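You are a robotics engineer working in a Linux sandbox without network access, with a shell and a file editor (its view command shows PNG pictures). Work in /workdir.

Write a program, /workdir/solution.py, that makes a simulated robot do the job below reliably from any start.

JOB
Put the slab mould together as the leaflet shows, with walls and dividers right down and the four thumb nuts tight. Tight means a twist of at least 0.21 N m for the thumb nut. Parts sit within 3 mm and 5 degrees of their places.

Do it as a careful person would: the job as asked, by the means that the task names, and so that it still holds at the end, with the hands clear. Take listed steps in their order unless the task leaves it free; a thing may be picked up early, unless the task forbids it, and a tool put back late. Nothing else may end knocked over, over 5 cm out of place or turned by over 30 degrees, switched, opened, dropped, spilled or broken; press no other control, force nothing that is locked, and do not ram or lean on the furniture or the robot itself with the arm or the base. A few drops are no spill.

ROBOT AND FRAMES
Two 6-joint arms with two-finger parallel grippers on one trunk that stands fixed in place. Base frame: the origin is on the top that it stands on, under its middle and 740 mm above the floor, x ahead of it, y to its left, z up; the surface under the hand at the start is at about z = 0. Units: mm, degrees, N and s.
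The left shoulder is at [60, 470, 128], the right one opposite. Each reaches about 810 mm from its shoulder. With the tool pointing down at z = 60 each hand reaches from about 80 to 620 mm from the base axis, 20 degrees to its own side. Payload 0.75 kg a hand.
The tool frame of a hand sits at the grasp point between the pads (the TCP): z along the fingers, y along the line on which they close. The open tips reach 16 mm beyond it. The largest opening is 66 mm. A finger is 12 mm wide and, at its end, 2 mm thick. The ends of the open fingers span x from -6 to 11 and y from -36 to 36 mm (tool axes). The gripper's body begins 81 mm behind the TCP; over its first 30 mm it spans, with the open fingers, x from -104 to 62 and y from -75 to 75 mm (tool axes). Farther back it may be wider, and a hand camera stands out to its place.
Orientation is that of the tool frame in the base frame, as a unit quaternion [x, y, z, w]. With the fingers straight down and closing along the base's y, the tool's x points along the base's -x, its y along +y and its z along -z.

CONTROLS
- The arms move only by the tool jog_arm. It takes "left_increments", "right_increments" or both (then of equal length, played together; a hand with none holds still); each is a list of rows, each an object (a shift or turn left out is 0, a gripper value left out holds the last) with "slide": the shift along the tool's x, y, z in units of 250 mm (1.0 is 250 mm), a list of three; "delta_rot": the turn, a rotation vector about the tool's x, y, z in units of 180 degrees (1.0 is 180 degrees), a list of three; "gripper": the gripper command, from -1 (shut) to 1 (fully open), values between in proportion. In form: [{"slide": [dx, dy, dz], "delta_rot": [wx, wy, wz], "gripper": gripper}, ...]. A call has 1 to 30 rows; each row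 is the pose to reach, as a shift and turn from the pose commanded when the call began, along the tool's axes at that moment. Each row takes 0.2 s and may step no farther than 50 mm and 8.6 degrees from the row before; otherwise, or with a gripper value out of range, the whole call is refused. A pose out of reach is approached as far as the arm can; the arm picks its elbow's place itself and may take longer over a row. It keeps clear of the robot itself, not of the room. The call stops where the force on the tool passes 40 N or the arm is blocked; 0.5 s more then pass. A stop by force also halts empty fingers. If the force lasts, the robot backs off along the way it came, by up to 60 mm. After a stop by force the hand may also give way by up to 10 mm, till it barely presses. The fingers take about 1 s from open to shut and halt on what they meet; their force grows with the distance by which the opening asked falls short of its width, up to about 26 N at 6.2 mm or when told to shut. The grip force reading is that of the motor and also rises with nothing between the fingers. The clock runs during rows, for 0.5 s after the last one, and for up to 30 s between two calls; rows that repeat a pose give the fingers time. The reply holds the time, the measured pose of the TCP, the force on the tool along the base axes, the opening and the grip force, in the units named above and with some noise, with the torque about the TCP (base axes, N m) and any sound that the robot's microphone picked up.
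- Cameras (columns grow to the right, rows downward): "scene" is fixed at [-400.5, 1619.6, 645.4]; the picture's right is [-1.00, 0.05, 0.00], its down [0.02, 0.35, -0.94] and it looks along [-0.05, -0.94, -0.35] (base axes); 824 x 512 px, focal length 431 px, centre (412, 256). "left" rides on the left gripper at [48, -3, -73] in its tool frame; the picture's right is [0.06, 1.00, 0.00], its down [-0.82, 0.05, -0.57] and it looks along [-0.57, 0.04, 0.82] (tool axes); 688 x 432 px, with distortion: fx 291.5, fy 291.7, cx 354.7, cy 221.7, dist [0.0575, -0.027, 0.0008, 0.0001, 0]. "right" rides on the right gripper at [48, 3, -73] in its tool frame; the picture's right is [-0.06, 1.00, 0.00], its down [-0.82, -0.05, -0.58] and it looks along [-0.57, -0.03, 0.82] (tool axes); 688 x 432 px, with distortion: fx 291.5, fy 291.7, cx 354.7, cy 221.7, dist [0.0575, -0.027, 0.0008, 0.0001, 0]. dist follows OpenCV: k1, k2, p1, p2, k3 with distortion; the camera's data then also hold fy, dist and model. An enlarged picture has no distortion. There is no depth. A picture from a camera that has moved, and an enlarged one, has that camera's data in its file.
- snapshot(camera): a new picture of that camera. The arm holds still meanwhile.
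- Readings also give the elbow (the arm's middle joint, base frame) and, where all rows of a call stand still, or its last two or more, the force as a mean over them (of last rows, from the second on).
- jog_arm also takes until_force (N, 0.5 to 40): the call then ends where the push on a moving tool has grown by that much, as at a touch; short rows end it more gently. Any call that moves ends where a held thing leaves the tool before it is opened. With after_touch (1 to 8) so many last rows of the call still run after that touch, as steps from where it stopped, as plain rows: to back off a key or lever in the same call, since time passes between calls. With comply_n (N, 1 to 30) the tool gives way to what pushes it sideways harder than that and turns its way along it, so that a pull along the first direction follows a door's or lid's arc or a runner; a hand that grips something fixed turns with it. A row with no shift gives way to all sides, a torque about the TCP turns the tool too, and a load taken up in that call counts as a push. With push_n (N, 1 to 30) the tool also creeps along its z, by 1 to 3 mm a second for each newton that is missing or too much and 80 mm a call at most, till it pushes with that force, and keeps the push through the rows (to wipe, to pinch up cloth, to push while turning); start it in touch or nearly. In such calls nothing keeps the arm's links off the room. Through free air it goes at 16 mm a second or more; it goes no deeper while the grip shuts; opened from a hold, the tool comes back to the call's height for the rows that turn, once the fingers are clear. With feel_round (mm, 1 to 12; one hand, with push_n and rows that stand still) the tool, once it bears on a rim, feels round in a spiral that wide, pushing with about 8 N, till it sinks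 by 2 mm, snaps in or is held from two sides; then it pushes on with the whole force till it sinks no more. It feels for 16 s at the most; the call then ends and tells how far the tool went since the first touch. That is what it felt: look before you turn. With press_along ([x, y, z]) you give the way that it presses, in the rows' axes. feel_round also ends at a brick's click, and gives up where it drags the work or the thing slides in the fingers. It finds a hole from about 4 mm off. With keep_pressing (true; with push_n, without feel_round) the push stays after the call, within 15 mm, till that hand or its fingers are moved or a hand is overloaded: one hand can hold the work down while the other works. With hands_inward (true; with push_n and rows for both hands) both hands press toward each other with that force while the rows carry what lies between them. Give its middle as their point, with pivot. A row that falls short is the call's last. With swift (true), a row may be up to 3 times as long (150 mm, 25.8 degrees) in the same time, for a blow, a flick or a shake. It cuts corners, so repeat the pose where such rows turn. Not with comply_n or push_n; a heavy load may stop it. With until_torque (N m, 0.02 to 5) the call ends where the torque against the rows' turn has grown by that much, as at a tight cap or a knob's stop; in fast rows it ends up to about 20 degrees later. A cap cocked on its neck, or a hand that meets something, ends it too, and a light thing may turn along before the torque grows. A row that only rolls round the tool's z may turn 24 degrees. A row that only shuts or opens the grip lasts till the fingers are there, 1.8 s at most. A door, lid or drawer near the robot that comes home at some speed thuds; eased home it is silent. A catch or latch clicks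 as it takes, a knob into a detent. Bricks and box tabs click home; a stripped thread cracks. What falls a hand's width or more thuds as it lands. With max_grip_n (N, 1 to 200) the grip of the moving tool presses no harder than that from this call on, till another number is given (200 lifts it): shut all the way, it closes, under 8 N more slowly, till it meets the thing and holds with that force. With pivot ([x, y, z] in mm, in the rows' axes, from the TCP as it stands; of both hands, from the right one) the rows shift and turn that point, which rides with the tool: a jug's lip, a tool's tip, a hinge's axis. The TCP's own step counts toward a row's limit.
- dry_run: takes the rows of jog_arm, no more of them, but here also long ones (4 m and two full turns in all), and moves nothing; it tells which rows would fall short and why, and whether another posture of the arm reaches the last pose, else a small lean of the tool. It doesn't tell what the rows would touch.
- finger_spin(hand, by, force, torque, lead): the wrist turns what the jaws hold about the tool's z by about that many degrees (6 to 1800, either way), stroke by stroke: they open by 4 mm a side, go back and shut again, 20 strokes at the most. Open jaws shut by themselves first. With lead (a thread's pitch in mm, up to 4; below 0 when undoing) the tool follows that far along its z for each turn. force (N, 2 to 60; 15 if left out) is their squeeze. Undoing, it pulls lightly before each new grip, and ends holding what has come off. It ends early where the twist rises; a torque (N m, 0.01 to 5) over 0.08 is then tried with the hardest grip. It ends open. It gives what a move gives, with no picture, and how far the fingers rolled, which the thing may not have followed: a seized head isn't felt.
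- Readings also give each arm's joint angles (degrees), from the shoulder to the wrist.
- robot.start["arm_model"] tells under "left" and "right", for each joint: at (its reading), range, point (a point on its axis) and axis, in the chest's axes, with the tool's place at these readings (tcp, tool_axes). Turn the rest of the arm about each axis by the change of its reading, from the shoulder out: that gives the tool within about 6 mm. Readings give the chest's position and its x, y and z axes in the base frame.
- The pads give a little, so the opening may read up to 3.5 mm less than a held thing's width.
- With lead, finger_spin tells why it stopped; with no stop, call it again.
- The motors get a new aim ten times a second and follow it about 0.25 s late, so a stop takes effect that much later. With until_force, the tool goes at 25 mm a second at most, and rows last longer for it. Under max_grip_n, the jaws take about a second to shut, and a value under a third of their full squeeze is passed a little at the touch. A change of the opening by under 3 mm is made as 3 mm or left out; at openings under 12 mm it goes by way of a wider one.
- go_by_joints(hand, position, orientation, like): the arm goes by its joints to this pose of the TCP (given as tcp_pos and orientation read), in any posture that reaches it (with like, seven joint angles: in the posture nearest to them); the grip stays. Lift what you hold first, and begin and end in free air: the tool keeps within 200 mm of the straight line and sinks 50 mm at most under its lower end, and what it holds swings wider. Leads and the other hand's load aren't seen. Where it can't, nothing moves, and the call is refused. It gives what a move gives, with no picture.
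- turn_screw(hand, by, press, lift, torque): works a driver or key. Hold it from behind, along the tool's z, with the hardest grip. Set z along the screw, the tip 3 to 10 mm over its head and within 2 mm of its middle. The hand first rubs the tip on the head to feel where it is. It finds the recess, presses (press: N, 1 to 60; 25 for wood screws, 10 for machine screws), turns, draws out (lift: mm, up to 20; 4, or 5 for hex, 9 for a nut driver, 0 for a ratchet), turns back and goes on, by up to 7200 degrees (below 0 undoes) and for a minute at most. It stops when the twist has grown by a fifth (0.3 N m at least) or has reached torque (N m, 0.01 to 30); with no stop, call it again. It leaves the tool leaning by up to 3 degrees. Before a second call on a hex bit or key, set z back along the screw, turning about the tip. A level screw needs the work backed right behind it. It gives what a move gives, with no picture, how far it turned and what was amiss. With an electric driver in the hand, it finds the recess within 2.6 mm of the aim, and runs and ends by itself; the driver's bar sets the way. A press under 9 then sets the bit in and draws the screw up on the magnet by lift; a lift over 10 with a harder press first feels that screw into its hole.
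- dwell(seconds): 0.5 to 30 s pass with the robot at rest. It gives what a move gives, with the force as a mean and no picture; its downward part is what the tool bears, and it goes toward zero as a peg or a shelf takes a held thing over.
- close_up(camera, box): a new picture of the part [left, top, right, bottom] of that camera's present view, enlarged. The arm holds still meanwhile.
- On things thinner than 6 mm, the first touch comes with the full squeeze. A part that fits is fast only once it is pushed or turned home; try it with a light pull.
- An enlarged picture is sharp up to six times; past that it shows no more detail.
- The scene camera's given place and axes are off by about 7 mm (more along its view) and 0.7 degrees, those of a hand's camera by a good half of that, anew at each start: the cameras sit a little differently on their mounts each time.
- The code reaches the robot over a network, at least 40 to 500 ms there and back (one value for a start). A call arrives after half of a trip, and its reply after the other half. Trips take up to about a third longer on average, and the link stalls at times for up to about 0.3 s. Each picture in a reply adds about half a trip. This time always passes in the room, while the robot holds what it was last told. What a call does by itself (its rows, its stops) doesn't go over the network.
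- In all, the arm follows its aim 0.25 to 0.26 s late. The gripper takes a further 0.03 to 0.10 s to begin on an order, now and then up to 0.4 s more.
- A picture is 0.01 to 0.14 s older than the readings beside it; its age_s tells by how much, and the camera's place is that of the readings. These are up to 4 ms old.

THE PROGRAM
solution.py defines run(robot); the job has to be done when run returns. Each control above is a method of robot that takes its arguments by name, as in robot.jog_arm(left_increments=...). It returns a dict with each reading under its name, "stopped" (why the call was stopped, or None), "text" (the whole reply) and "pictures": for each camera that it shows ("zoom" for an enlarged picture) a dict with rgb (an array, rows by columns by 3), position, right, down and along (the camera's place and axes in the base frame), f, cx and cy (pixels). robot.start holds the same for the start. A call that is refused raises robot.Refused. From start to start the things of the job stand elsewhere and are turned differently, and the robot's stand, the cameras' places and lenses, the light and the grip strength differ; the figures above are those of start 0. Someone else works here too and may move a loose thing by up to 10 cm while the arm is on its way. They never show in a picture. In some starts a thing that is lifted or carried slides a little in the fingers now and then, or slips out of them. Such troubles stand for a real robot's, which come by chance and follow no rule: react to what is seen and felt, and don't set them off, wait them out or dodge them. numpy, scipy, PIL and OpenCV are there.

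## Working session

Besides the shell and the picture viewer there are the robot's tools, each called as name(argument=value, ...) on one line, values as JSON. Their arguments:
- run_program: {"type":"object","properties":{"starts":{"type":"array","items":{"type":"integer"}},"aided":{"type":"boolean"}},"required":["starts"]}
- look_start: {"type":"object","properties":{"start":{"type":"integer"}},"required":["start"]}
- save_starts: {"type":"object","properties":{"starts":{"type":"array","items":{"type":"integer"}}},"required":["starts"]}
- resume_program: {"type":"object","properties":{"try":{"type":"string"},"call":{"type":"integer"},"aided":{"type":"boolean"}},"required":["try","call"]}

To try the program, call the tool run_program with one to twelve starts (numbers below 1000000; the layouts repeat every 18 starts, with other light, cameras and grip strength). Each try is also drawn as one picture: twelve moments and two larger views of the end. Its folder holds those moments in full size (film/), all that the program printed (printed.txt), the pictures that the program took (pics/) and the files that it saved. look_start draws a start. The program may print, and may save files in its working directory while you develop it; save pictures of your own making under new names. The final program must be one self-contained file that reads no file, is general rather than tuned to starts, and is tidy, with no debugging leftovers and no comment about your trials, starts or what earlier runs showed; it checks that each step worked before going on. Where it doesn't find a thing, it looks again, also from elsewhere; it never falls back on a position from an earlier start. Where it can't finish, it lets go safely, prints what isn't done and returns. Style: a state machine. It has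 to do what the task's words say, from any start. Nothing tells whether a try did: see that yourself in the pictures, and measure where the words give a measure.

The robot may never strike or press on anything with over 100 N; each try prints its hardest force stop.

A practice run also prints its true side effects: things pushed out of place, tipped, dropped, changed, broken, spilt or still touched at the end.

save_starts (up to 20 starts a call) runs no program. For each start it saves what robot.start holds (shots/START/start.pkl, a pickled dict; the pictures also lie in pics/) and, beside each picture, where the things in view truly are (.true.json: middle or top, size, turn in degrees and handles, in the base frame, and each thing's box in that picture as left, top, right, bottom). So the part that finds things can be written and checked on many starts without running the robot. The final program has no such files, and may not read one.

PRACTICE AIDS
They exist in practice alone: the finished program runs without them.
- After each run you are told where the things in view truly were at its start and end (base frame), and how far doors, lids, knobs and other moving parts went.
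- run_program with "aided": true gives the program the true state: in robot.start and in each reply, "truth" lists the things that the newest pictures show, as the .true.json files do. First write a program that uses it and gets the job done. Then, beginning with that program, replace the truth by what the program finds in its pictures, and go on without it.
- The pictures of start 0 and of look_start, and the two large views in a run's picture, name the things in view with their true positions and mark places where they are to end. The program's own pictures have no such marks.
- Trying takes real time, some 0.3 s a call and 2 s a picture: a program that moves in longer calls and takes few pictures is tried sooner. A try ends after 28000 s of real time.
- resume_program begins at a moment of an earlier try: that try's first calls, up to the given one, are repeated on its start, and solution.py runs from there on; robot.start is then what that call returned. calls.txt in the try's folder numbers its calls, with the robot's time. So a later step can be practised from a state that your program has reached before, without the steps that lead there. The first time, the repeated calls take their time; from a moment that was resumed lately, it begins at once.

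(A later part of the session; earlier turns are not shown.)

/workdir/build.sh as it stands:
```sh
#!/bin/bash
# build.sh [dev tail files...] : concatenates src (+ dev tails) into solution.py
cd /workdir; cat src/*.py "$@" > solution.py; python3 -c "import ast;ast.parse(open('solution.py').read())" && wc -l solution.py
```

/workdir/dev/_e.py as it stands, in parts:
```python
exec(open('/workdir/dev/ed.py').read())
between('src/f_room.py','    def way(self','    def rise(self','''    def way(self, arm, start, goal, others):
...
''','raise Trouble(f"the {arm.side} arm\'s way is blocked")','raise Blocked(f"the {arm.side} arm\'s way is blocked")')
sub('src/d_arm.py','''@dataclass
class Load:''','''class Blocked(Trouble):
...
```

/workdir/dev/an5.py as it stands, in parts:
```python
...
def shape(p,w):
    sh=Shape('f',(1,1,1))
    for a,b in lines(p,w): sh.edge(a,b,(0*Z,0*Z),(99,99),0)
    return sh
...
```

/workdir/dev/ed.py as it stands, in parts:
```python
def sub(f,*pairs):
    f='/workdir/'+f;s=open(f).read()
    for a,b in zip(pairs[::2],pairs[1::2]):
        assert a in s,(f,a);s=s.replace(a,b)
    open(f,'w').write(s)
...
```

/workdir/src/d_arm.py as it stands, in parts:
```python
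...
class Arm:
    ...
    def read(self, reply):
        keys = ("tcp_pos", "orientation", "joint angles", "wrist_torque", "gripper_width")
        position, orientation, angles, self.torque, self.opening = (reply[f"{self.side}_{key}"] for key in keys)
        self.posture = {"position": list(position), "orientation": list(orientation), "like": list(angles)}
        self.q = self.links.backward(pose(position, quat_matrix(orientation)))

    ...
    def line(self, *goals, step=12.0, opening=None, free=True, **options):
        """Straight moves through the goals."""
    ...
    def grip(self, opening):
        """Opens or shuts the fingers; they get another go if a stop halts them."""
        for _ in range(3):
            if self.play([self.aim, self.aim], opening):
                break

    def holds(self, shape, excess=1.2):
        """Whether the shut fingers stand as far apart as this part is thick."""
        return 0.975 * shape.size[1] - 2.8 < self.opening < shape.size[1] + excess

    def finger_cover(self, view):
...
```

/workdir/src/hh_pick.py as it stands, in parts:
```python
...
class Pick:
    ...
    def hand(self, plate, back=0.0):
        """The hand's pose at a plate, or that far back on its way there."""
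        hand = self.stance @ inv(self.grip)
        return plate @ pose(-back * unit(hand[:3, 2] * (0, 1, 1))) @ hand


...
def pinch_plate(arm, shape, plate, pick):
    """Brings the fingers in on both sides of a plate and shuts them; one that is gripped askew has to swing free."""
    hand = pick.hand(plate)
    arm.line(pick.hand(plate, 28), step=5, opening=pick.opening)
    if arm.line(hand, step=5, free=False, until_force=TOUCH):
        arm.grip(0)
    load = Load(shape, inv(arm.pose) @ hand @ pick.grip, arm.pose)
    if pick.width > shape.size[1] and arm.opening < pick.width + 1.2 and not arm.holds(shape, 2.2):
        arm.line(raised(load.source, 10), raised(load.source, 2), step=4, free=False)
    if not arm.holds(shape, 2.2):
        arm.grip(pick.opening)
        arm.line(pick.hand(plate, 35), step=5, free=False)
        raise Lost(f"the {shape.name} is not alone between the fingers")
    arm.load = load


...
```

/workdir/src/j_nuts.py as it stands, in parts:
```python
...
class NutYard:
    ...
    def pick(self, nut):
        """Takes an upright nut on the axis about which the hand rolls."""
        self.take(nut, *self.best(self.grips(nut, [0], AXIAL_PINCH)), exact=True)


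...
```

run_program(starts=[5006,5008,5000,5004,5013,6002,6005,6009,6004,6011], aided=true)

```text
start 5006: the program ran to its end; ended at 399 s after 239 calls; force stops 0; side effects: none; picture: runs/029_start5006/film.png
truly, at the start (base frame, mm): mould base middle [248.0, -26.0, 41.0], turned -173.0 degrees; side wall middle [278.0, 330.0, 37.0], turned 169.0 degrees; end wall middle [269.0, 280.0, 37.0], turned 169.0 degrees; long divider middle [260.0, 237.0, 43.0], turned 169.0 degrees; short divider middle [253.0, 198.0, 43.0], turned 169.0 degrees; side wall middle [283.0, -325.0, 37.0], turned 0.0 degrees; end wall middle [283.0, -274.0, 37.0], turned 0.0 degrees; long divider middle [283.0, -230.0, 43.0], turned 0.0 degrees; short divider middle [283.0, -190.0, 43.0], turned 0.0 degrees; thumb nut middle [322.0, 377.0, 21.0], turned 79.0 degrees; thumb nut middle [330.0, -378.0, 21.0], turned 67.0 degrees; plate stand middle [283.0, -281.0, 13.0], turned -90.0 degrees; plate stand middle [270.0, 287.0, 13.0], turned -101.0 degrees; slab mould leaflet middle [542.0, -31.0, 133.0], turned -89.0 degrees; face cloth middle [261.0, -557.0, 20.0], its own corners [[281.0, -484.0, 5.0], [205.0, -546.0, 3.0], [239.0, -701.0, 3.0], [358.0, -496.0, 5.0]], 35% lying open
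truly, at the end (base frame, mm): mould base middle [248.0, -26.0, 41.0], turned -173.0 degrees; side wall middle [239.0, 49.0, 45.0], turned -173.0 degrees; end wall middle [146.0, -40.0, 45.0], turned -83.0 degrees; long divider middle [261.0, 240.0, 43.0], turned 169.0 degrees; short divider middle [252.0, 195.0, 43.0], turned 169.0 degrees; side wall middle [258.0, -101.0, 45.0], turned 7.0 degrees; end wall middle [351.0, -12.0, 45.0], turned 98.0 degrees; long divider middle [283.0, -226.0, 43.0], turned 0.0 degrees; short divider middle [283.0, -189.0, 43.0], turned 0.0 degrees; thumb nut middle [245.0, 405.0, 21.0], turned 45.0 degrees; thumb nut middle [249.0, -378.0, 21.0], turned 90.0 degrees; thumb nut middle [321.0, 377.0, 21.0], turned 79.0 degrees; thumb nut middle [330.0, -377.0, 21.0], turned 67.0 degrees; plate stand middle [270.0, 287.0, 13.0], turned -101.0 degrees; plate stand middle [283.0, -280.0, 13.0], turned -90.0 degrees; face cloth middle [261.0, -557.0, 20.0], its own corners [[281.0, -484.0, 5.0], [205.0, -546.0, 3.0], [239.0, -701.0, 3.0], [358.0, -496.0, 5.0]], 35% lying open
Not done: 2 x long divider, 2 x short divider, 4 x thumb nut

start 5008: the program ran to its end; ended at 443 s after 276 calls; force stops 0; side effects: none; picture: runs/029_start5008/film.png
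truly, at the start (base frame, mm): mould base middle [288.0, 29.0, 41.0], turned -165.0 degrees; side wall middle [336.0, 350.0, 37.0], turned 177.0 degrees; end wall middle [333.0, 300.0, 37.0], turned 177.0 degrees; long divider middle [331.0, 256.0, 43.0], turned 177.0 degrees; short divider middle [329.0, 216.0, 43.0], turned 177.0 degrees; side wall middle [330.0, -312.0, 37.0], turned 0.0 degrees; end wall middle [330.0, -261.0, 37.0], turned 0.0 degrees; long divider middle [330.0, -217.0, 43.0], turned 0.0 degrees; short divider middle [330.0, -177.0, 43.0], turned 0.0 degrees; thumb nut middle [315.0, 439.0, 14.0], turned 164.0 degrees; thumb nut middle [296.0, -366.0, 21.0], turned 90.0 degrees; thumb nut middle [373.0, 403.0, 21.0], turned 87.0 degrees; thumb nut middle [369.0, -382.0, 21.0], turned -172.0 degrees; plate stand middle [334.0, 306.0, 13.0], turned -93.0 degrees; plate stand middle [330.0, -268.0, 13.0], turned -90.0 degrees; slab mould leaflet middle [589.0, 32.0, 133.0], turned -90.0 degrees
truly, at the end (base frame, mm): mould base middle [258.0, 15.0, 41.0], turned -171.0 degrees; side wall middle [247.0, 90.0, 45.0], turned -171.0 degrees; end wall middle [361.0, 33.0, 45.0], turned 99.0 degrees; long divider middle [331.0, 250.0, 43.0], turned 177.0 degrees; short divider middle [329.0, 213.0, 43.0], turned 177.0 degrees; side wall middle [270.0, -60.0, 45.0], turned 9.0 degrees; end wall middle [157.0, 0.0, 45.0], turned -81.0 degrees; long divider middle [330.0, -217.0, 43.0], turned 0.0 degrees; short divider middle [330.0, -177.0, 43.0], turned 0.0 degrees; thumb nut middle [315.0, 439.0, 14.0], turned 164.0 degrees; thumb nut middle [296.0, -366.0, 21.0], turned 90.0 degrees; thumb nut middle [372.0, 401.0, 21.0], turned 87.0 degrees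; thumb nut middle [369.0, -382.0, 21.0], turned -172.0 degrees; plate stand middle [334.0, 304.0, 13.0], turned -93.0 degrees; plate stand middle [330.0, -268.0, 13.0], turned -90.0 degrees; face cloth middle [311.0, -557.0, 20.0], its own corners [[330.0, -484.0, 5.0], [255.0, -546.0, 3.0], [289.0, -701.0, 3.0], [407.0, -496.0, 5.0]], 35% lying open
Not done: 2 x long divider, 2 x short divider, 4 x thumb nut

start 5000: the program ran to its end; ended at 573 s after 260 calls; force stops 0; side effects: none; picture: runs/029_start5000/film.png
truly, at the start (base frame, mm): mould base middle [221.0, 13.0, 41.0], turned -16.0 degrees; side wall middle [274.0, 335.0, 37.0], turned -177.0 degrees; end wall middle [277.0, 284.0, 37.0], turned -177.0 degrees; long divider middle [280.0, 240.0, 43.0], turned -177.0 degrees; short divider middle [282.0, 201.0, 43.0], turned -177.0 degrees; side wall middle [282.0, -294.0, 37.0], turned 3.0 degrees; end wall middle [280.0, -243.0, 37.0], turned 3.0 degrees; long divider middle [278.0, -199.0, 43.0], turned 3.0 degrees; short divider middle [276.0, -159.0, 43.0], turned 3.0 degrees; thumb nut middle [230.0, 378.0, 21.0], turned 20.0 degrees; thumb nut middle [168.0, -388.0, 9.0], turned -142.0 degrees; thumb nut middle [305.0, 391.0, 21.0], turned 93.0 degrees; thumb nut middle [356.0, -359.0, 13.0], turned 27.0 degrees; slab mould leaflet middle [519.0, -8.0, 133.0], turned -94.0 degrees; plate stand middle [280.0, -250.0, 13.0], turned -87.0 degrees; plate stand middle [277.0, 291.0, 13.0], turned -87.0 degrees
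truly, at the end (base frame, mm): mould base middle [248.0, 20.0, 41.0], turned -5.0 degrees; side wall middle [255.0, 95.0, 45.0], turned 175.0 degrees; end wall middle [277.0, 285.0, 37.0], turned -177.0 degrees; long divider middle [279.0, 241.0, 43.0], turned -177.0 degrees; short divider middle [282.0, 201.0, 43.0], turned -177.0 degrees; side wall middle [276.0, -335.0, 20.0], turned 3.0 degrees; end wall middle [279.0, -239.0, 37.0], turned 3.0 degrees; long divider middle [278.0, -194.0, 43.0], turned 3.0 degrees; short divider middle [276.0, -151.0, 43.0], turned 3.0 degrees; thumb nut middle [230.0, 378.0, 21.0], turned 20.0 degrees; thumb nut middle [167.0, -402.0, 9.0], turned -137.0 degrees; thumb nut middle [305.0, 392.0, 21.0], turned 93.0 degrees; thumb nut middle [179.0, -452.0, 14.0], turned 21.0 degrees; plate stand middle [276.0, 292.0, 13.0], turned -87.0 degrees; plate stand middle [280.0, -245.0, 13.0], turned -87.0 degrees; face cloth middle [261.0, -557.0, 20.0], its own corners [[281.0, -484.0, 5.0], [205.0, -546.0, 3.0], [239.0, -701.0, 3.0], [358.0, -496.0, 5.0]], 35% lying open
Not done: 1 x side wall, 2 x end wall, 2 x long divider, 2 x short divider, 4 x thumb nut

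start 5004: the program ran to its end; ended at 458 s after 256 calls; force stops 0; side effects: none; picture: runs/029_start5004/film.png
truly, at the start (base frame, mm): mould base middle [304.0, 51.0, 41.0], turned 166.0 degrees; side wall middle [331.0, 419.0, 37.0], turned 174.0 degrees; end wall middle [326.0, 368.0, 37.0], turned 174.0 degrees; long divider middle [321.0, 324.0, 43.0], turned 174.0 degrees; short divider middle [317.0, 285.0, 43.0], turned 174.0 degrees; side wall middle [330.0, -262.0, 37.0], turned 0.0 degrees; end wall middle [330.0, -211.0, 37.0], turned 0.0 degrees; long divider middle [330.0, -167.0, 43.0], turned 0.0 degrees; short divider middle [330.0, -127.0, 43.0], turned 0.0 degrees; thumb nut middle [226.0, 464.0, 9.0], turned 49.0 degrees; thumb nut middle [296.0, -316.0, 21.0], turned 90.0 degrees; thumb nut middle [413.0, 455.0, 14.0], turned 82.0 degrees; thumb nut middle [360.0, -330.0, 21.0], turned -161.0 degrees; plate stand middle [330.0, -218.0, 13.0], turned -90.0 degrees; plate stand middle [327.0, 375.0, 13.0], turned -96.0 degrees; slab mould leaflet middle [594.0, 15.0, 133.0], turned -88.0 degrees
truly, at the end (base frame, mm): mould base middle [304.0, 51.0, 41.0], turned 166.0 degrees; side wall middle [323.0, 125.0, 45.0], turned 166.0 degrees; end wall middle [404.0, 26.0, 45.0], turned 76.0 degrees; long divider middle [321.0, 324.0, 43.0], turned 174.0 degrees; short divider middle [317.0, 285.0, 43.0], turned 174.0 degrees; side wall middle [285.0, -23.0, 45.0], turned 166.0 degrees; end wall middle [204.0, 77.0, 45.0], turned -104.0 degrees; long divider middle [330.0, -167.0, 43.0], turned 0.0 degrees; short divider middle [330.0, -127.0, 43.0], turned 0.0 degrees; thumb nut middle [226.0, 464.0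, 9.0], turned 49.0 degrees; thumb nut middle [296.0, -316.0, 21.0], turned 90.0 degrees; thumb nut middle [413.0, 455.0, 14.0], turned 82.0 degrees; thumb nut middle [360.0, -330.0, 21.0], turned -161.0 degrees; plate stand middle [327.0, 375.0, 13.0], turned -97.0 degrees; face cloth middle [311.0, -507.0, 20.0], its own corners [[330.0, -434.0, 5.0], [255.0, -496.0, 3.0], [289.0, -651.0, 3.0], [407.0, -446.0, 5.0]], 35% lying open; plate stand middle [330.0, -218.0, 13.0], turned -90.0 degrees
Not done: 2 x long divider, 2 x short divider, 4 x thumb nut

start 5013: the program ran to its end; ended at 460 s after 255 calls; force stops 0; side effects: none; picture: runs/029_start5013/film.png
truly, at the start (base frame, mm): mould base middle [292.0, -19.0, 41.0], turned -1.0 degrees; side wall middle [320.0, 353.0, 37.0], turned 178.0 degrees; end wall middle [318.0, 302.0, 37.0], turned 178.0 degrees; long divider middle [316.0, 258.0, 43.0], turned 178.0 degrees; short divider middle [315.0, 218.0, 43.0], turned 178.0 degrees; side wall middle [325.0, -299.0, 37.0], turned -4.0 degrees; end wall middle [328.0, -248.0, 37.0], turned -4.0 degrees; long divider middle [331.0, -205.0, 43.0], turned -4.0 degrees; short divider middle [334.0, -165.0, 43.0], turned -4.0 degrees; thumb nut middle [279.0, 397.0, 21.0], turned -33.0 degrees; thumb nut middle [287.0, -351.0, 21.0], turned 86.0 degrees; thumb nut middle [439.0, 434.0, 9.0], turned 168.0 degrees; thumb nut middle [364.0, -348.0, 21.0], turned -2.0 degrees; plate stand middle [318.0, 309.0, 13.0], turned -92.0 degrees; plate stand middle [328.0, -255.0, 13.0], turned -94.0 degrees; slab mould leaflet middle [588.0, -7.0, 133.0], turned -90.0 degrees
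truly, at the end (base frame, mm): mould base middle [292.0, -19.0, 41.0], turned -1.0 degrees; side wall middle [294.0, 57.0, 45.0], turned -1.0 degrees; end wall middle [189.0, -17.0, 45.0], turned -91.0 degrees; long divider middle [316.0, 255.0, 43.0], turned 178.0 degrees; short divider middle [315.0, 218.0, 43.0], turned 178.0 degrees; side wall middle [292.0, -95.0, 45.0], turned 179.0 degrees; end wall middle [396.0, -20.0, 45.0], turned 89.0 degrees; long divider middle [331.0, -208.0, 43.0], turned -4.0 degrees; short divider middle [334.0, -162.0, 43.0], turned -4.0 degrees; thumb nut middle [278.0, 397.0, 21.0], turned -33.0 degrees; thumb nut middle [287.0, -351.0, 21.0], turned 86.0 degrees; thumb nut middle [439.0, 434.0, 9.0], turned 168.0 degrees; thumb nut middle [364.0, -348.0, 21.0], turned -2.0 degrees; plate stand middle [318.0, 309.0, 13.0], turned -92.0 degrees; plate stand middle [328.0, -256.0, 13.0], turned -94.0 degrees; face cloth middle [311.0, -557.0, 20.0], its own corners [[331.0, -484.0, 5.0], [255.0, -546.0, 3.0], [289.0, -701.0, 3.0], [408.0, -496.0, 5.0]], 35% lying open
Not done: 2 x long divider, 2 x short divider, 4 x thumb nut

start 6002: the program ran to its end; ended at 700 s after 375 calls; force stops 0; side effects: none; picture: runs/029_start6002/film.png
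truly, at the start (base frame, mm): mould base middle [276.0, 23.0, 41.0], turned -163.0 degrees; side wall middle [317.0, 344.0, 37.0], turned 167.0 degrees; end wall middle [306.0, 294.0, 37.0], turned 167.0 degrees; long divider middle [296.0, 251.0, 43.0], turned 167.0 degrees; short divider middle [288.0, 212.0, 43.0], turned 167.0 degrees; side wall middle [330.0, -312.0, 37.0], turned 0.0 degrees; end wall middle [330.0, -261.0, 37.0], turned 0.0 degrees; long divider middle [330.0, -217.0, 43.0], turned 0.0 degrees; short divider middle [330.0, -177.0, 43.0], turned 0.0 degrees; thumb nut middle [272.0, 415.0, 21.0], turned 78.0 degrees; thumb nut middle [271.0, -358.0, 21.0], turned -145.0 degrees; thumb nut middle [372.0, 378.0, 21.0], turned -45.0 degrees; thumb nut middle [383.0, -373.0, 21.0], turned 92.0 degrees; plate stand middle [330.0, -268.0, 13.0], turned -90.0 degrees; plate stand middle [307.0, 301.0, 13.0], turned -103.0 degrees; slab mould leaflet middle [595.0, -28.0, 133.0], turned -90.0 degrees
truly, at the end (base frame, mm): mould base middle [288.0, 15.0, 41.0], turned -168.0 degrees; side wall middle [272.0, 89.0, 45.0], turned -168.0 degrees; end wall middle [389.0, 37.0, 45.0], turned 102.0 degrees; long divider middle [297.0, 254.0, 43.0], turned 167.0 degrees; short divider middle [286.0, 209.0, 43.0], turned 167.0 degrees; side wall middle [304.0, -58.0, 45.0], turned 12.0 degrees; end wall middle [370.0, -126.0, 6.0], turned 1.0 degrees; long divider middle [331.0, -219.0, 43.0], turned 0.0 degrees; short divider middle [331.0, -180.0, 43.0], turned 0.0 degrees; thumb nut middle [272.0, 415.0, 21.0], turned 78.0 degrees; thumb nut middle [272.0, -358.0, 21.0], turned -145.0 degrees; thumb nut middle [372.0, 378.0, 21.0], turned -45.0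 degrees; thumb nut middle [384.0, -373.0, 21.0], turned 92.0 degrees; plate stand middle [307.0, 301.0, 13.0], turned -103.0 degrees; plate stand middle [331.0, -268.0, 13.0], turned -90.0 degrees; face cloth middle [311.0, -557.0, 20.0], its own corners [[330.0, -484.0, 5.0], [255.0, -546.0, 3.0], [289.0, -701.0, 3.0], [407.0, -496.0, 5.0]], 35% lying open
Not done: 1 x end wall, 2 x long divider, 2 x short divider, 4 x thumb nut

start 6005: the program ran to its end; ended at 587 s after 293 calls; force stops 0; side effects: none; picture: runs/029_start6005/film.png
truly, at the start (base frame, mm): mould base middle [226.0, -1.0, 41.0], turned 17.0 degrees; side wall middle [276.0, 351.0, 37.0], turned 172.0 degrees; end wall middle [269.0, 300.0, 37.0], turned 172.0 degrees; long divider middle [263.0, 257.0, 43.0], turned 172.0 degrees; short divider middle [258.0, 217.0, 43.0], turned 172.0 degrees; side wall middle [294.0, -316.0, 37.0], turned 10.0 degrees; end wall middle [285.0, -266.0, 37.0], turned 10.0 degrees; long divider middle [277.0, -223.0, 43.0], turned 10.0 degrees; short divider middle [270.0, -183.0, 43.0], turned 10.0 degrees; thumb nut middle [304.0, 429.0, 13.0], turned 0.0 degrees; thumb nut middle [270.0, -375.0, 21.0], turned 100.0 degrees; thumb nut middle [362.0, 404.0, 14.0], turned 82.0 degrees; thumb nut middle [337.0, -363.0, 21.0], turned 100.0 degrees; plate stand middle [286.0, -273.0, 13.0], turned -80.0 degrees; slab mould leaflet middle [546.0, 14.0, 133.0], turned -85.0 degrees; plate stand middle [270.0, 307.0, 13.0], turned -98.0 degrees
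truly, at the end (base frame, mm): mould base middle [251.0, 5.0, 41.0], turned 9.0 degrees; side wall middle [239.0, 80.0, 45.0], turned -171.0 degrees; end wall middle [354.0, 21.0, 45.0], turned -81.0 degrees; long divider middle [248.0, 28.0, 51.0], turned 9.0 degrees; short divider middle [259.0, 215.0, 43.0], turned 172.0 degrees; side wall middle [263.0, -70.0, 45.0], turned 9.0 degrees; end wall middle [148.0, -11.0, 45.0], turned -81.0 degrees; long divider middle [256.0, -18.0, 51.0], turned -171.0 degrees; short divider middle [270.0, -184.0, 43.0], turned 10.0 degrees; thumb nut middle [304.0, 429.0, 13.0], turned -1.0 degrees; thumb nut middle [269.0, -376.0, 21.0], turned 100.0 degrees; thumb nut middle [362.0, 404.0, 14.0], turned 82.0 degrees; thumb nut middle [336.0, -364.0, 21.0], turned 100.0 degrees; plate stand middle [270.0, 309.0, 13.0], turned -98.0 degrees; plate stand middle [286.0, -273.0, 13.0], turned -80.0 degrees; face cloth middle [261.0, -557.0, 20.0], its own corners [[280.0, -484.0, 5.0], [205.0, -546.0, 3.0], [239.0, -701.0, 3.0], [357.0, -496.0, 5.0]], 35% lying open
Not done: 2 x short divider, 4 x thumb nut

start 6009: the program ran to its end; ended at 584 s after 315 calls; force stops 0; side effects: none; picture: runs/029_start6009/film.png
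truly, at the start (base frame, mm): mould base middle [254.0, 18.0, 41.0], turned -100.0 degrees; side wall middle [335.0, 357.0, 37.0], turned 179.0 degrees; end wall middle [334.0, 306.0, 37.0], turned 179.0 degrees; long divider middle [333.0, 262.0, 43.0], turned 179.0 degrees; short divider middle [332.0, 222.0, 43.0], turned 179.0 degrees; side wall middle [330.0, -312.0, 37.0], turned 0.0 degrees; end wall middle [330.0, -261.0, 37.0], turned 0.0 degrees; long divider middle [330.0, -217.0, 43.0], turned 0.0 degrees; short divider middle [330.0, -177.0, 43.0], turned 0.0 degrees; thumb nut middle [294.0, 438.0, 14.0], turned 20.0 degrees; thumb nut middle [370.0, 410.0, 21.0], turned 89.0 degrees; thumb nut middle [403.0, -403.0, 14.0], turned -99.0 degrees; plate stand middle [330.0, -268.0, 13.0], turned -90.0 degrees; plate stand middle [334.0, 313.0, 13.0], turned -91.0 degrees; slab mould leaflet middle [575.0, 70.0, 133.0], turned -92.0 degrees
truly, at the end (base frame, mm): mould base middle [254.0, 18.0, 41.0], turned -100.0 degrees; side wall middle [329.0, 5.0, 45.0], turned 80.0 degrees; end wall middle [274.0, 121.0, 45.0], turned 169.0 degrees; long divider middle [277.0, 13.0, 51.0], turned -100.0 degrees; short divider middle [332.0, 222.0, 43.0], turned 179.0 degrees; side wall middle [179.0, 32.0, 45.0], turned -100.0 degrees; end wall middle [236.0, -84.0, 45.0], turned -11.0 degrees; long divider middle [233.0, 22.0, 51.0], turned 80.0 degrees; short divider middle [330.0, -178.0, 43.0], turned 0.0 degrees; thumb nut middle [294.0, 438.0, 14.0], turned 21.0 degrees; thumb nut middle [259.0, -351.0, 11.0], turned -75.0 degrees; thumb nut middle [370.0, 410.0, 21.0], turned 89.0 degrees; thumb nut middle [403.0, -403.0, 14.0], turned -99.0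 degrees; plate stand middle [334.0, 313.0, 13.0], turned -91.0 degrees; plate stand middle [330.0, -269.0, 13.0], turned -90.0 degrees; face cloth middle [311.0, -557.0, 20.0], its own corners [[331.0, -484.0, 5.0], [255.0, -546.0, 3.0], [289.0, -701.0, 3.0], [408.0, -496.0, 5.0]], 35% lying open
Not done: 2 x short divider, 4 x thumb nut

start 6004: the program ran to its end; ended at 596 s after 363 calls; force stops 0; side effects: none; picture: runs/029_start6004/film.png
truly, at the start (base frame, mm): mould base middle [314.0, 116.0, 41.0], turned -99.0 degrees; side wall middle [332.0, 459.0, 37.0], turned 170.0 degrees; end wall middle [323.0, 409.0, 37.0], turned 170.0 degrees; long divider middle [316.0, 365.0, 43.0], turned 170.0 degrees; short divider middle [309.0, 326.0, 43.0], turned 170.0 degrees; side wall middle [330.0, -212.0, 37.0], turned 0.0 degrees; end wall middle [330.0, -161.0, 37.0], turned 0.0 degrees; long divider middle [330.0, -117.0, 43.0], turned 0.0 degrees; short divider middle [330.0, -77.0, 43.0], turned 0.0 degrees; thumb nut middle [307.0, 518.0, 21.0], turned 80.0 degrees; thumb nut middle [252.0, -269.0, 14.0], turned 93.0 degrees; thumb nut middle [375.0, 523.0, 21.0], turned -20.0 degrees; thumb nut middle [375.0, -279.0, 21.0], turned -92.0 degrees; plate stand middle [330.0, -168.0, 13.0], turned -90.0 degrees; plate stand middle [325.0, 416.0, 13.0], turned -100.0 degrees; slab mould leaflet middle [593.0, 213.0, 133.0], turned -90.0 degrees
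truly, at the end (base frame, mm): mould base middle [279.0, 116.0, 41.0], turned -87.0 degrees; side wall middle [355.0, 120.0, 45.0], turned 93.0 degrees; end wall middle [275.0, 220.0, 45.0], turned -177.0 degrees; long divider middle [304.0, 117.0, 51.0], turned -87.0 degrees; short divider middle [309.0, 326.0, 43.0], turned 170.0 degrees; side wall middle [204.0, 112.0, 45.0], turned -87.0 degrees; end wall middle [285.0, 12.0, 45.0], turned 3.0 degrees; long divider middle [257.0, 116.0, 51.0], turned 93.0 degrees; short divider middle [331.0, -74.0, 43.0], turned 0.0 degrees; thumb nut middle [307.0, 518.0, 21.0], turned 80.0 degrees; thumb nut middle [252.0, -269.0, 14.0], turned 93.0 degrees; thumb nut middle [375.0, 523.0, 21.0], turned -20.0 degrees; thumb nut middle [376.0, -274.0, 21.0], turned -92.0 degrees; plate stand middle [325.0, 416.0, 13.0], turned -100.0 degrees; face cloth middle [311.0, -457.0, 20.0], its own corners [[330.0, -384.0, 5.0], [255.0, -446.0, 3.0], [289.0, -601.0, 3.0], [407.0, -396.0, 5.0]], 35% lying open; plate stand middle [331.0, -163.0, 13.0], turned -90.0 degrees
Not done: 2 x short divider, 4 x thumb nut

start 6011: the program ran to its end; ended at 542 s after 298 calls; force stops 0; side effects: none; picture: runs/029_start6011/film.png
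truly, at the start (base frame, mm): mould base middle [277.0, 62.0, 41.0], turned 157.0 degrees; side wall middle [300.0, 409.0, 37.0], turned 179.0 degrees; end wall middle [299.0, 358.0, 37.0], turned 179.0 degrees; long divider middle [298.0, 314.0, 43.0], turned 179.0 degrees; short divider middle [297.0, 274.0, 43.0], turned 179.0 degrees; side wall middle [330.0, -262.0, 37.0], turned 0.0 degrees; end wall middle [330.0, -211.0, 37.0], turned 0.0 degrees; long divider middle [330.0, -167.0, 43.0], turned 0.0 degrees; short divider middle [330.0, -127.0, 43.0], turned 0.0 degrees; thumb nut middle [296.0, 464.0, 21.0], turned -114.0 degrees; thumb nut middle [293.0, -303.0, 21.0], turned -46.0 degrees; thumb nut middle [349.0, 493.0, 13.0], turned -13.0 degrees; thumb nut middle [402.0, -302.0, 11.0], turned 80.0 degrees; plate stand middle [330.0, -218.0, 13.0], turned -90.0 degrees; plate stand middle [299.0, 365.0, 13.0], turned -91.0 degrees; slab mould leaflet middle [574.0, 17.0, 133.0], turned -93.0 degrees
truly, at the end (base frame, mm): mould base middle [290.0, 44.0, 41.0], turned 166.0 degrees; side wall middle [309.0, 117.0, 45.0], turned 166.0 degrees; end wall middle [412.0, 229.0, 6.0], turned -148.0 degrees; long divider middle [299.0, 318.0, 43.0], turned 179.0 degrees; short divider middle [294.0, 276.0, 43.0], turned 179.0 degrees; side wall middle [272.0, -29.0, 45.0], turned -14.0 degrees; end wall middle [330.0, -211.0, 37.0], turned 0.0 degrees; long divider middle [330.0, -167.0, 43.0], turned 0.0 degrees; short divider middle [330.0, -127.0, 43.0], turned 0.0 degrees; thumb nut middle [296.0, 464.0, 21.0], turned -114.0 degrees; thumb nut middle [293.0, -303.0, 21.0], turned -46.0 degrees; thumb nut middle [349.0, 493.0, 13.0], turned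 -13.0 degrees; thumb nut middle [402.0, -302.0, 11.0], turned 80.0 degrees; plate stand middle [299.0, 366.0, 13.0], turned -91.0 degrees; plate stand middle [330.0, -218.0, 13.0], turned -90.0 degrees; face cloth middle [311.0, -507.0, 20.0], its own corners [[330.0, -434.0, 5.0], [255.0, -496.0, 3.0], [289.0, -651.0, 3.0], [407.0, -446.0, 5.0]], 35% lying open
Not done: 2 x end wall, 2 x long divider, 2 x short divider, 4 x thumb nut
```

```bash
cd /workdir; for s in 5000 6002 6011; do echo "##### $s"; tac runs/029_start$s/log.txt | sed '/DROP/q' | tac | grep -v -E '^ *[0-9]+ +(obs|steer|leaflet|wiggle|askew|cpu)' | grep -v ' truth' | grep -v -E 'found (long|short)|== (find|pick)_plate' | cut -c1-135 | head -34; done
```

```text
##### 5000
 207 DROP after 103
 208 TROUBLE Slipped('injected') ['carry:2552', 'bring:2853']
 222   found side wall s0.88 285 -340 20 tilt 89 | true ('281 -345 20', 90)
 222   found end wall s0.84 284 -239 38 tilt 0 | true ('279 -243 37', 0)
 235  pick 24 flat w50 op66 hand tilt 1 x3 plate tilt 89
 247   opening 66.1 off -0.3 1.4 37.1 0.7 -0.4 -0.2
 247 TROUBLE Lost('the side wall is not alone between the fingers') ['pick_plate:2536', 'pinch_plate:2802', 'pinch_plate:1780']
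 262   found side wall s0.87 287 -339 21 tilt 90 | true ('281 -343 20', 90)
 262   found end wall s0.86 284 -240 38 tilt 1 | true ('279 -244 37', 0)
 280  pick 24 flat w50 op66 hand tilt 0 x-2 plate tilt 90
 291   opening 66.1 off 0.2 1.5 37.5 0.5 -0.2 -0.1
 291 TROUBLE Lost('the side wall is not alone between the fingers') ['pick_plate:2536', 'pinch_plate:2802', 'pinch_plate:1780']
 306   found side wall s0.84 286 -338 21 tilt 90 | true ('280 -342 20', 90)
 306   found end wall s0.87 285 -240 38 tilt 1 | true ('279 -244 37', 0)
 324  pick 31 flat w50 op66 hand tilt 0 x-2 plate tilt 90
 336   opening 66.1 off 0.5 0.1 37.0 0.1 -0.4 0.3
 336 TROUBLE Lost('the side wall is not alone between the fingers') ['pick_plate:2536', 'pinch_plate:2802', 'pinch_plate:1780']
 351   found side wall s0.86 284 -337 21 tilt 89 | true ('279 -342 20', 90)
 351   found end wall s0.86 284 -240 38 tilt 1 | true ('279 -244 37', 0)
 368  pick 31 flat w50 op66 hand tilt 1 x2 plate tilt 89
 379   opening 66.1 off -0.2 0.7 36.4 0.3 -0.3 0.5
 379 TROUBLE Lost('the side wall is not alone between the fingers') ['pick_plate:2536', 'pinch_plate:2802', 'pinch_plate:1780']
 394   found side wall s0.84 285 -335 21 tilt 90 | true ('279 -339 20', 90)
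 394   found end wall s0.86 285 -238 38 tilt 1 | true ('279 -242 37', 0)
 416  pick 38 flat w50 op66 hand tilt 1 x-3 plate tilt 89
 427   opening 65.5 off 0.8 -0.6 38.1 0.1 -0.3 -0.2
 427 TROUBLE Lost('the side wall is not alone between the fingers') ['pick_plate:2536', 'pinch_plate:2802', 'pinch_plate:1780']
 442   found side wall s0.86 283 -334 21 tilt 90 | true ('278 -339 20', 90)
 442   found end wall s0.87 284 -237 38 tilt 1 | true ('279 -241 37', 0)
 461  pick 38 flat w50 op66 hand tilt 1 x2 plate tilt 90
 472   opening 65.5 off 0.1 0.7 37.1 0.1 -0.5 0.4
 472 TROUBLE Lost('the side wall is not alone between the fingers') ['pick_plate:2536', 'pinch_plate:2802', 'pinch_plate:1780']
 487   found side wall s0.87 283 -333 20 tilt 89 | true ('277 -338 20', 90)
 487   found end wall s0.86 285 -236 37 tilt 1 | true ('279 -241 37', 0)
##### 6002
 384 DROP after 104
 385 TROUBLE Slipped('injected') ['carry:2552', 'bring:2853']
 397   found end wall s0.90 354 -114 5 tilt 89 | true ('358 -107 6', 90)
 413  pick 37 flat w50 op60 hand tilt 1 x-2 plate tilt 89
 424   opening 59.9 off 0.5 -1.3 33.8 0.2 -0.2 0.3
 424 TROUBLE Lost('the end wall is not alone between the fingers') ['pick_plate:2536', 'pinch_plate:2802', 'pinch_plate:1780']
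 439   found end wall s0.85 365 -133 6 tilt 90 | true ('370 -127 6', 90)
 454  pick 49 flat w50 op56 hand tilt 1 x17 plate tilt 90
 458  STOP right stopped in row 6 (right hand): the force on the tool changed by as much as was asked; the commanded pose now lies on t
 460   opening 56.0 off 1.3 3.6 37.5 1.0 -0.7 0.0
 460 TROUBLE Lost('the end wall is not alone between the fingers') ['pick_plate:2536', 'pinch_plate:2802', 'pinch_plate:1780']
 476   found end wall s0.88 365 -133 5 tilt 91 | true ('370 -127 6', 90)
 497  pick 49 flat w50 op56 hand tilt 2 x12 plate tilt 91
 500  STOP right stopped in row 5 (right hand): the force on the tool changed by as much as was asked; the commanded pose now lies on t
 502   opening 56.0 off 2.8 2.8 42.0 0.9 -1.3 -0.4
 502 TROUBLE Lost('the end wall is not alone between the fingers') ['pick_plate:2536', 'pinch_plate:2802', 'pinch_plate:1780']
 518   found end wall s0.88 365 -133 5 tilt 91 | true ('370 -127 6', 90)
 534  pick 56 flat w50 op56 hand tilt 1 x16 plate tilt 91
 537  STOP right stopped in row 5 (right hand): the force on the tool changed by as much as was asked; the commanded pose now lies on t
 540   opening 56.0 off 1.4 3.3 43.8 0.9 -0.8 -0.4
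 540 TROUBLE Lost('the end wall is not alone between the fingers') ['pick_plate:2536', 'pinch_plate:2802', 'pinch_plate:1780']
 556   found end wall s0.86 365 -132 5 tilt 91 | true ('370 -127 6', 90)
 576  pick 56 flat w50 op56 hand tilt 1 x12 plate tilt 91
 580  STOP right stopped in row 5 (right hand): the force on the tool changed by as much as was asked; the commanded pose now lies on t
 582   opening 56.0 off 2.9 2.2 44.9 0.8 -1.2 -1.0
 582 TROUBLE Lost('the end wall is not alone between the fingers') ['pick_plate:2536', 'pinch_plate:2802', 'pinch_plate:1780']
 598   found end wall s0.89 365 -132 5 tilt 92 | true ('370 -127 6', 90)
 608  pick 61 flat w50 op60 hand tilt 2 x16 plate tilt 88
 612  STOP right stopped in row 5 (right hand): the force on the tool changed by as much as was asked; the commanded pose now lies on t
 614   opening 59.9 off 1.3 1.0 42.5 0.9 -0.8 -0.3
 614 TROUBLE Lost('the end wall is not alone between the fingers') ['pick_plate:2536', 'pinch_plate:2802', 'pinch_plate:1780']
 631   found end wall s0.91 366 -132 5 tilt 92 | true ('370 -126 6', 90)
 646  pick 61 flat w50 op60 hand tilt 2 x12 plate tilt 88
 650  STOP right stopped in row 5 (right hand): the force on the tool changed by as much as was asked; the commanded pose now lies on t
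##### 6011
 231 DROP after 186
 232 TROUBLE Slipped('injected') ['carry:2552', 'bring:2853']
 245   found end wall s0.94 420 221 7 tilt 90 | true ('422 221 6', 90)
 255  pick 24 flat w50 op66 hand tilt 0 x2 plate tilt 90
 266   opening 65.9 off 0.4 0.5 35.1 -0.1 0.3 0.2
 266 TROUBLE Lost('the end wall is not alone between the fingers') ['pick_plate:2536', 'pinch_plate:2802', 'pinch_plate:1780']
 285   found end wall s0.93 421 220 5 tilt 90 | true ('423 220 6', 90)
 292  pick 27 flat w50 op66 hand tilt 1 x-3 plate tilt 90
 303   opening 65.9 off 0.4 1.0 34.4 -0.1 0.1 -0.2
 303 TROUBLE Lost('the end wall is not alone between the fingers') ['pick_plate:2536', 'pinch_plate:2802', 'pinch_plate:1780']
 316   found end wall s0.90 420 220 6 tilt 90 | true ('422 220 6', 90)
 325  pick 31 flat w50 op66 hand tilt 1 x2 plate tilt 90
 336   opening 65.9 off -1.4 0.2 34.6 0.1 0.2 -0.4
 336 TROUBLE Lost('the end wall is not alone between the fingers') ['pick_plate:2536', 'pinch_plate:2802', 'pinch_plate:1780']
 355   found end wall s0.87 417 221 6 tilt 87 | true ('419 221 6', 90)
 370  pick 36 flat w50 op66 hand tilt 3 x-3 plate tilt 87
 381   opening 65.9 off -2.1 1.0 34.8 -0.1 0.5 0.0
 381 TROUBLE Lost('the end wall is not alone between the fingers') ['pick_plate:2536', 'pinch_plate:2802', 'pinch_plate:1780']
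 394   found end wall s0.89 414 222 5 tilt 87 | true ('416 223 6', 90)
 406  pick 40 flat w50 op66 hand tilt 4 x2 plate tilt 86
 417   opening 65.9 off -2.4 1.1 35.3 0.0 0.3 -0.3
 417 TROUBLE Lost('the end wall is not alone between the fingers') ['pick_plate:2536', 'pinch_plate:2802', 'pinch_plate:1780']
 435   found end wall s0.85 411 227 6 tilt 91 | true ('413 228 6', 90)
 449  pick 38 flat w50 op66 hand tilt 2 x-2 plate tilt 89
 461   opening 65.9 off -0.5 -0.7 34.2 0.1 -0.1 -0.7
 461 TROUBLE Lost('the end wall is not alone between the fingers') ['pick_plate:2536', 'pinch_plate:2802', 'pinch_plate:1780']
 474   found end wall s0.91 410 229 6 tilt 90 | true ('413 229 6', 90)
 483  pick 45 flat w50 op66 hand tilt 0 x2 plate tilt 90
 495   opening 65.9 off -0.2 -0.4 34.1 0.4 0.2 -0.2
 495 TROUBLE Lost('the end wall is not alone between the fingers') ['pick_plate:2536', 'pinch_plate:2802', 'pinch_plate:1780']
 513   found end wall s0.89 409 229 6 tilt 91 | true ('411 229 6', 90)
 521  pick 50 flat w50 op66 hand tilt 1 x-3 plate tilt 90
 533   opening 65.9 off -0.9 -0.6 33.8 -0.0 0.4 -0.1
 533 TROUBLE Lost('the end wall is not alone between the fingers') ['pick_plate:2536', 'pinch_plate:2802', 'pinch_plate:1780']
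```

```bash
cd /workdir && python3 - <<'E'
exec(open('dev/ed.py').read())
sub('src/d_arm.py','''    def holds(self, shape, excess=1.2):
        """Whether the shut fingers stand as far apart as this part is thick."""
        return 0.975 * shape.size[1] - 2.8 < self.opening < shape.size[1] + excess
''','''    def holds(self, shape, excess=1.2, axis=1):
        """Whether the shut fingers stand as far apart as this part measures along one of its axes."""
        return 0.975 * shape.size[axis] - 2.8 < self.opening < shape.size[axis] + excess
''')
sub('src/hh_pick.py','''    hand = pick.hand(plate)
    arm.line(pick.hand(plate, 28)''','''    hand, axis = pick.hand(plate), abs(pick.grip[1, :3]).argmax()
    arm.line(pick.hand(plate, 28)''','''    if pick.width > shape.size[1] and arm.opening < pick.width + 1.2 and not arm.holds(shape, 2.2):
''','''    if shape.size[axis] + 2.2 <= arm.opening < pick.width + 1.2:
''','''    if not arm.holds(shape, 2.2):
''','''    if not arm.holds(shape, 2.2, axis):
''')
E
python3 dev/lint.py; grep -n -A16 '^def pinch_plate' src/hh_pick.py; ./build.sh dev/dbg.py dev/d_log.py dev/p_fault2.py
```

```text
stored only set()
unknown attrs {'width', 'DIRECTIONS', 'half_span', 'stance', 'least_support', 'clearance', 'ERROR_SPREAD'}
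138:def pinch_plate(arm, shape, plate, pick):
139-    """Brings the fingers in on both sides of a plate and shuts them; one that is gripped askew has to swing free."""
140-    hand, axis = pick.hand(plate), abs(pick.grip[1, :3]).argmax()
141-    arm.line(pick.hand(plate, 28), step=5, opening=pick.opening)
142-    if arm.line(hand, step=5, free=False, until_force=TOUCH):
143-        arm.grip(0)
144-    load = Load(shape, inv(arm.pose) @ hand @ pick.grip, arm.pose)
145-    if shape.size[axis] + 2.2 <= arm.opening < pick.width + 1.2:
146-        arm.line(raised(load.source, 10), raised(load.source, 2), step=4, free=False)
147-    if not arm.holds(shape, 2.2, axis):
148-        arm.grip(pick.opening)
149-        arm.line(pick.hand(plate, 35), step=5, free=False)
150-        raise Lost(f"the {shape.name} is not alone between the fingers")
151-    arm.load = load
152-
153-
154-def set_down(room, arm, goal):
2855 solution.py
```

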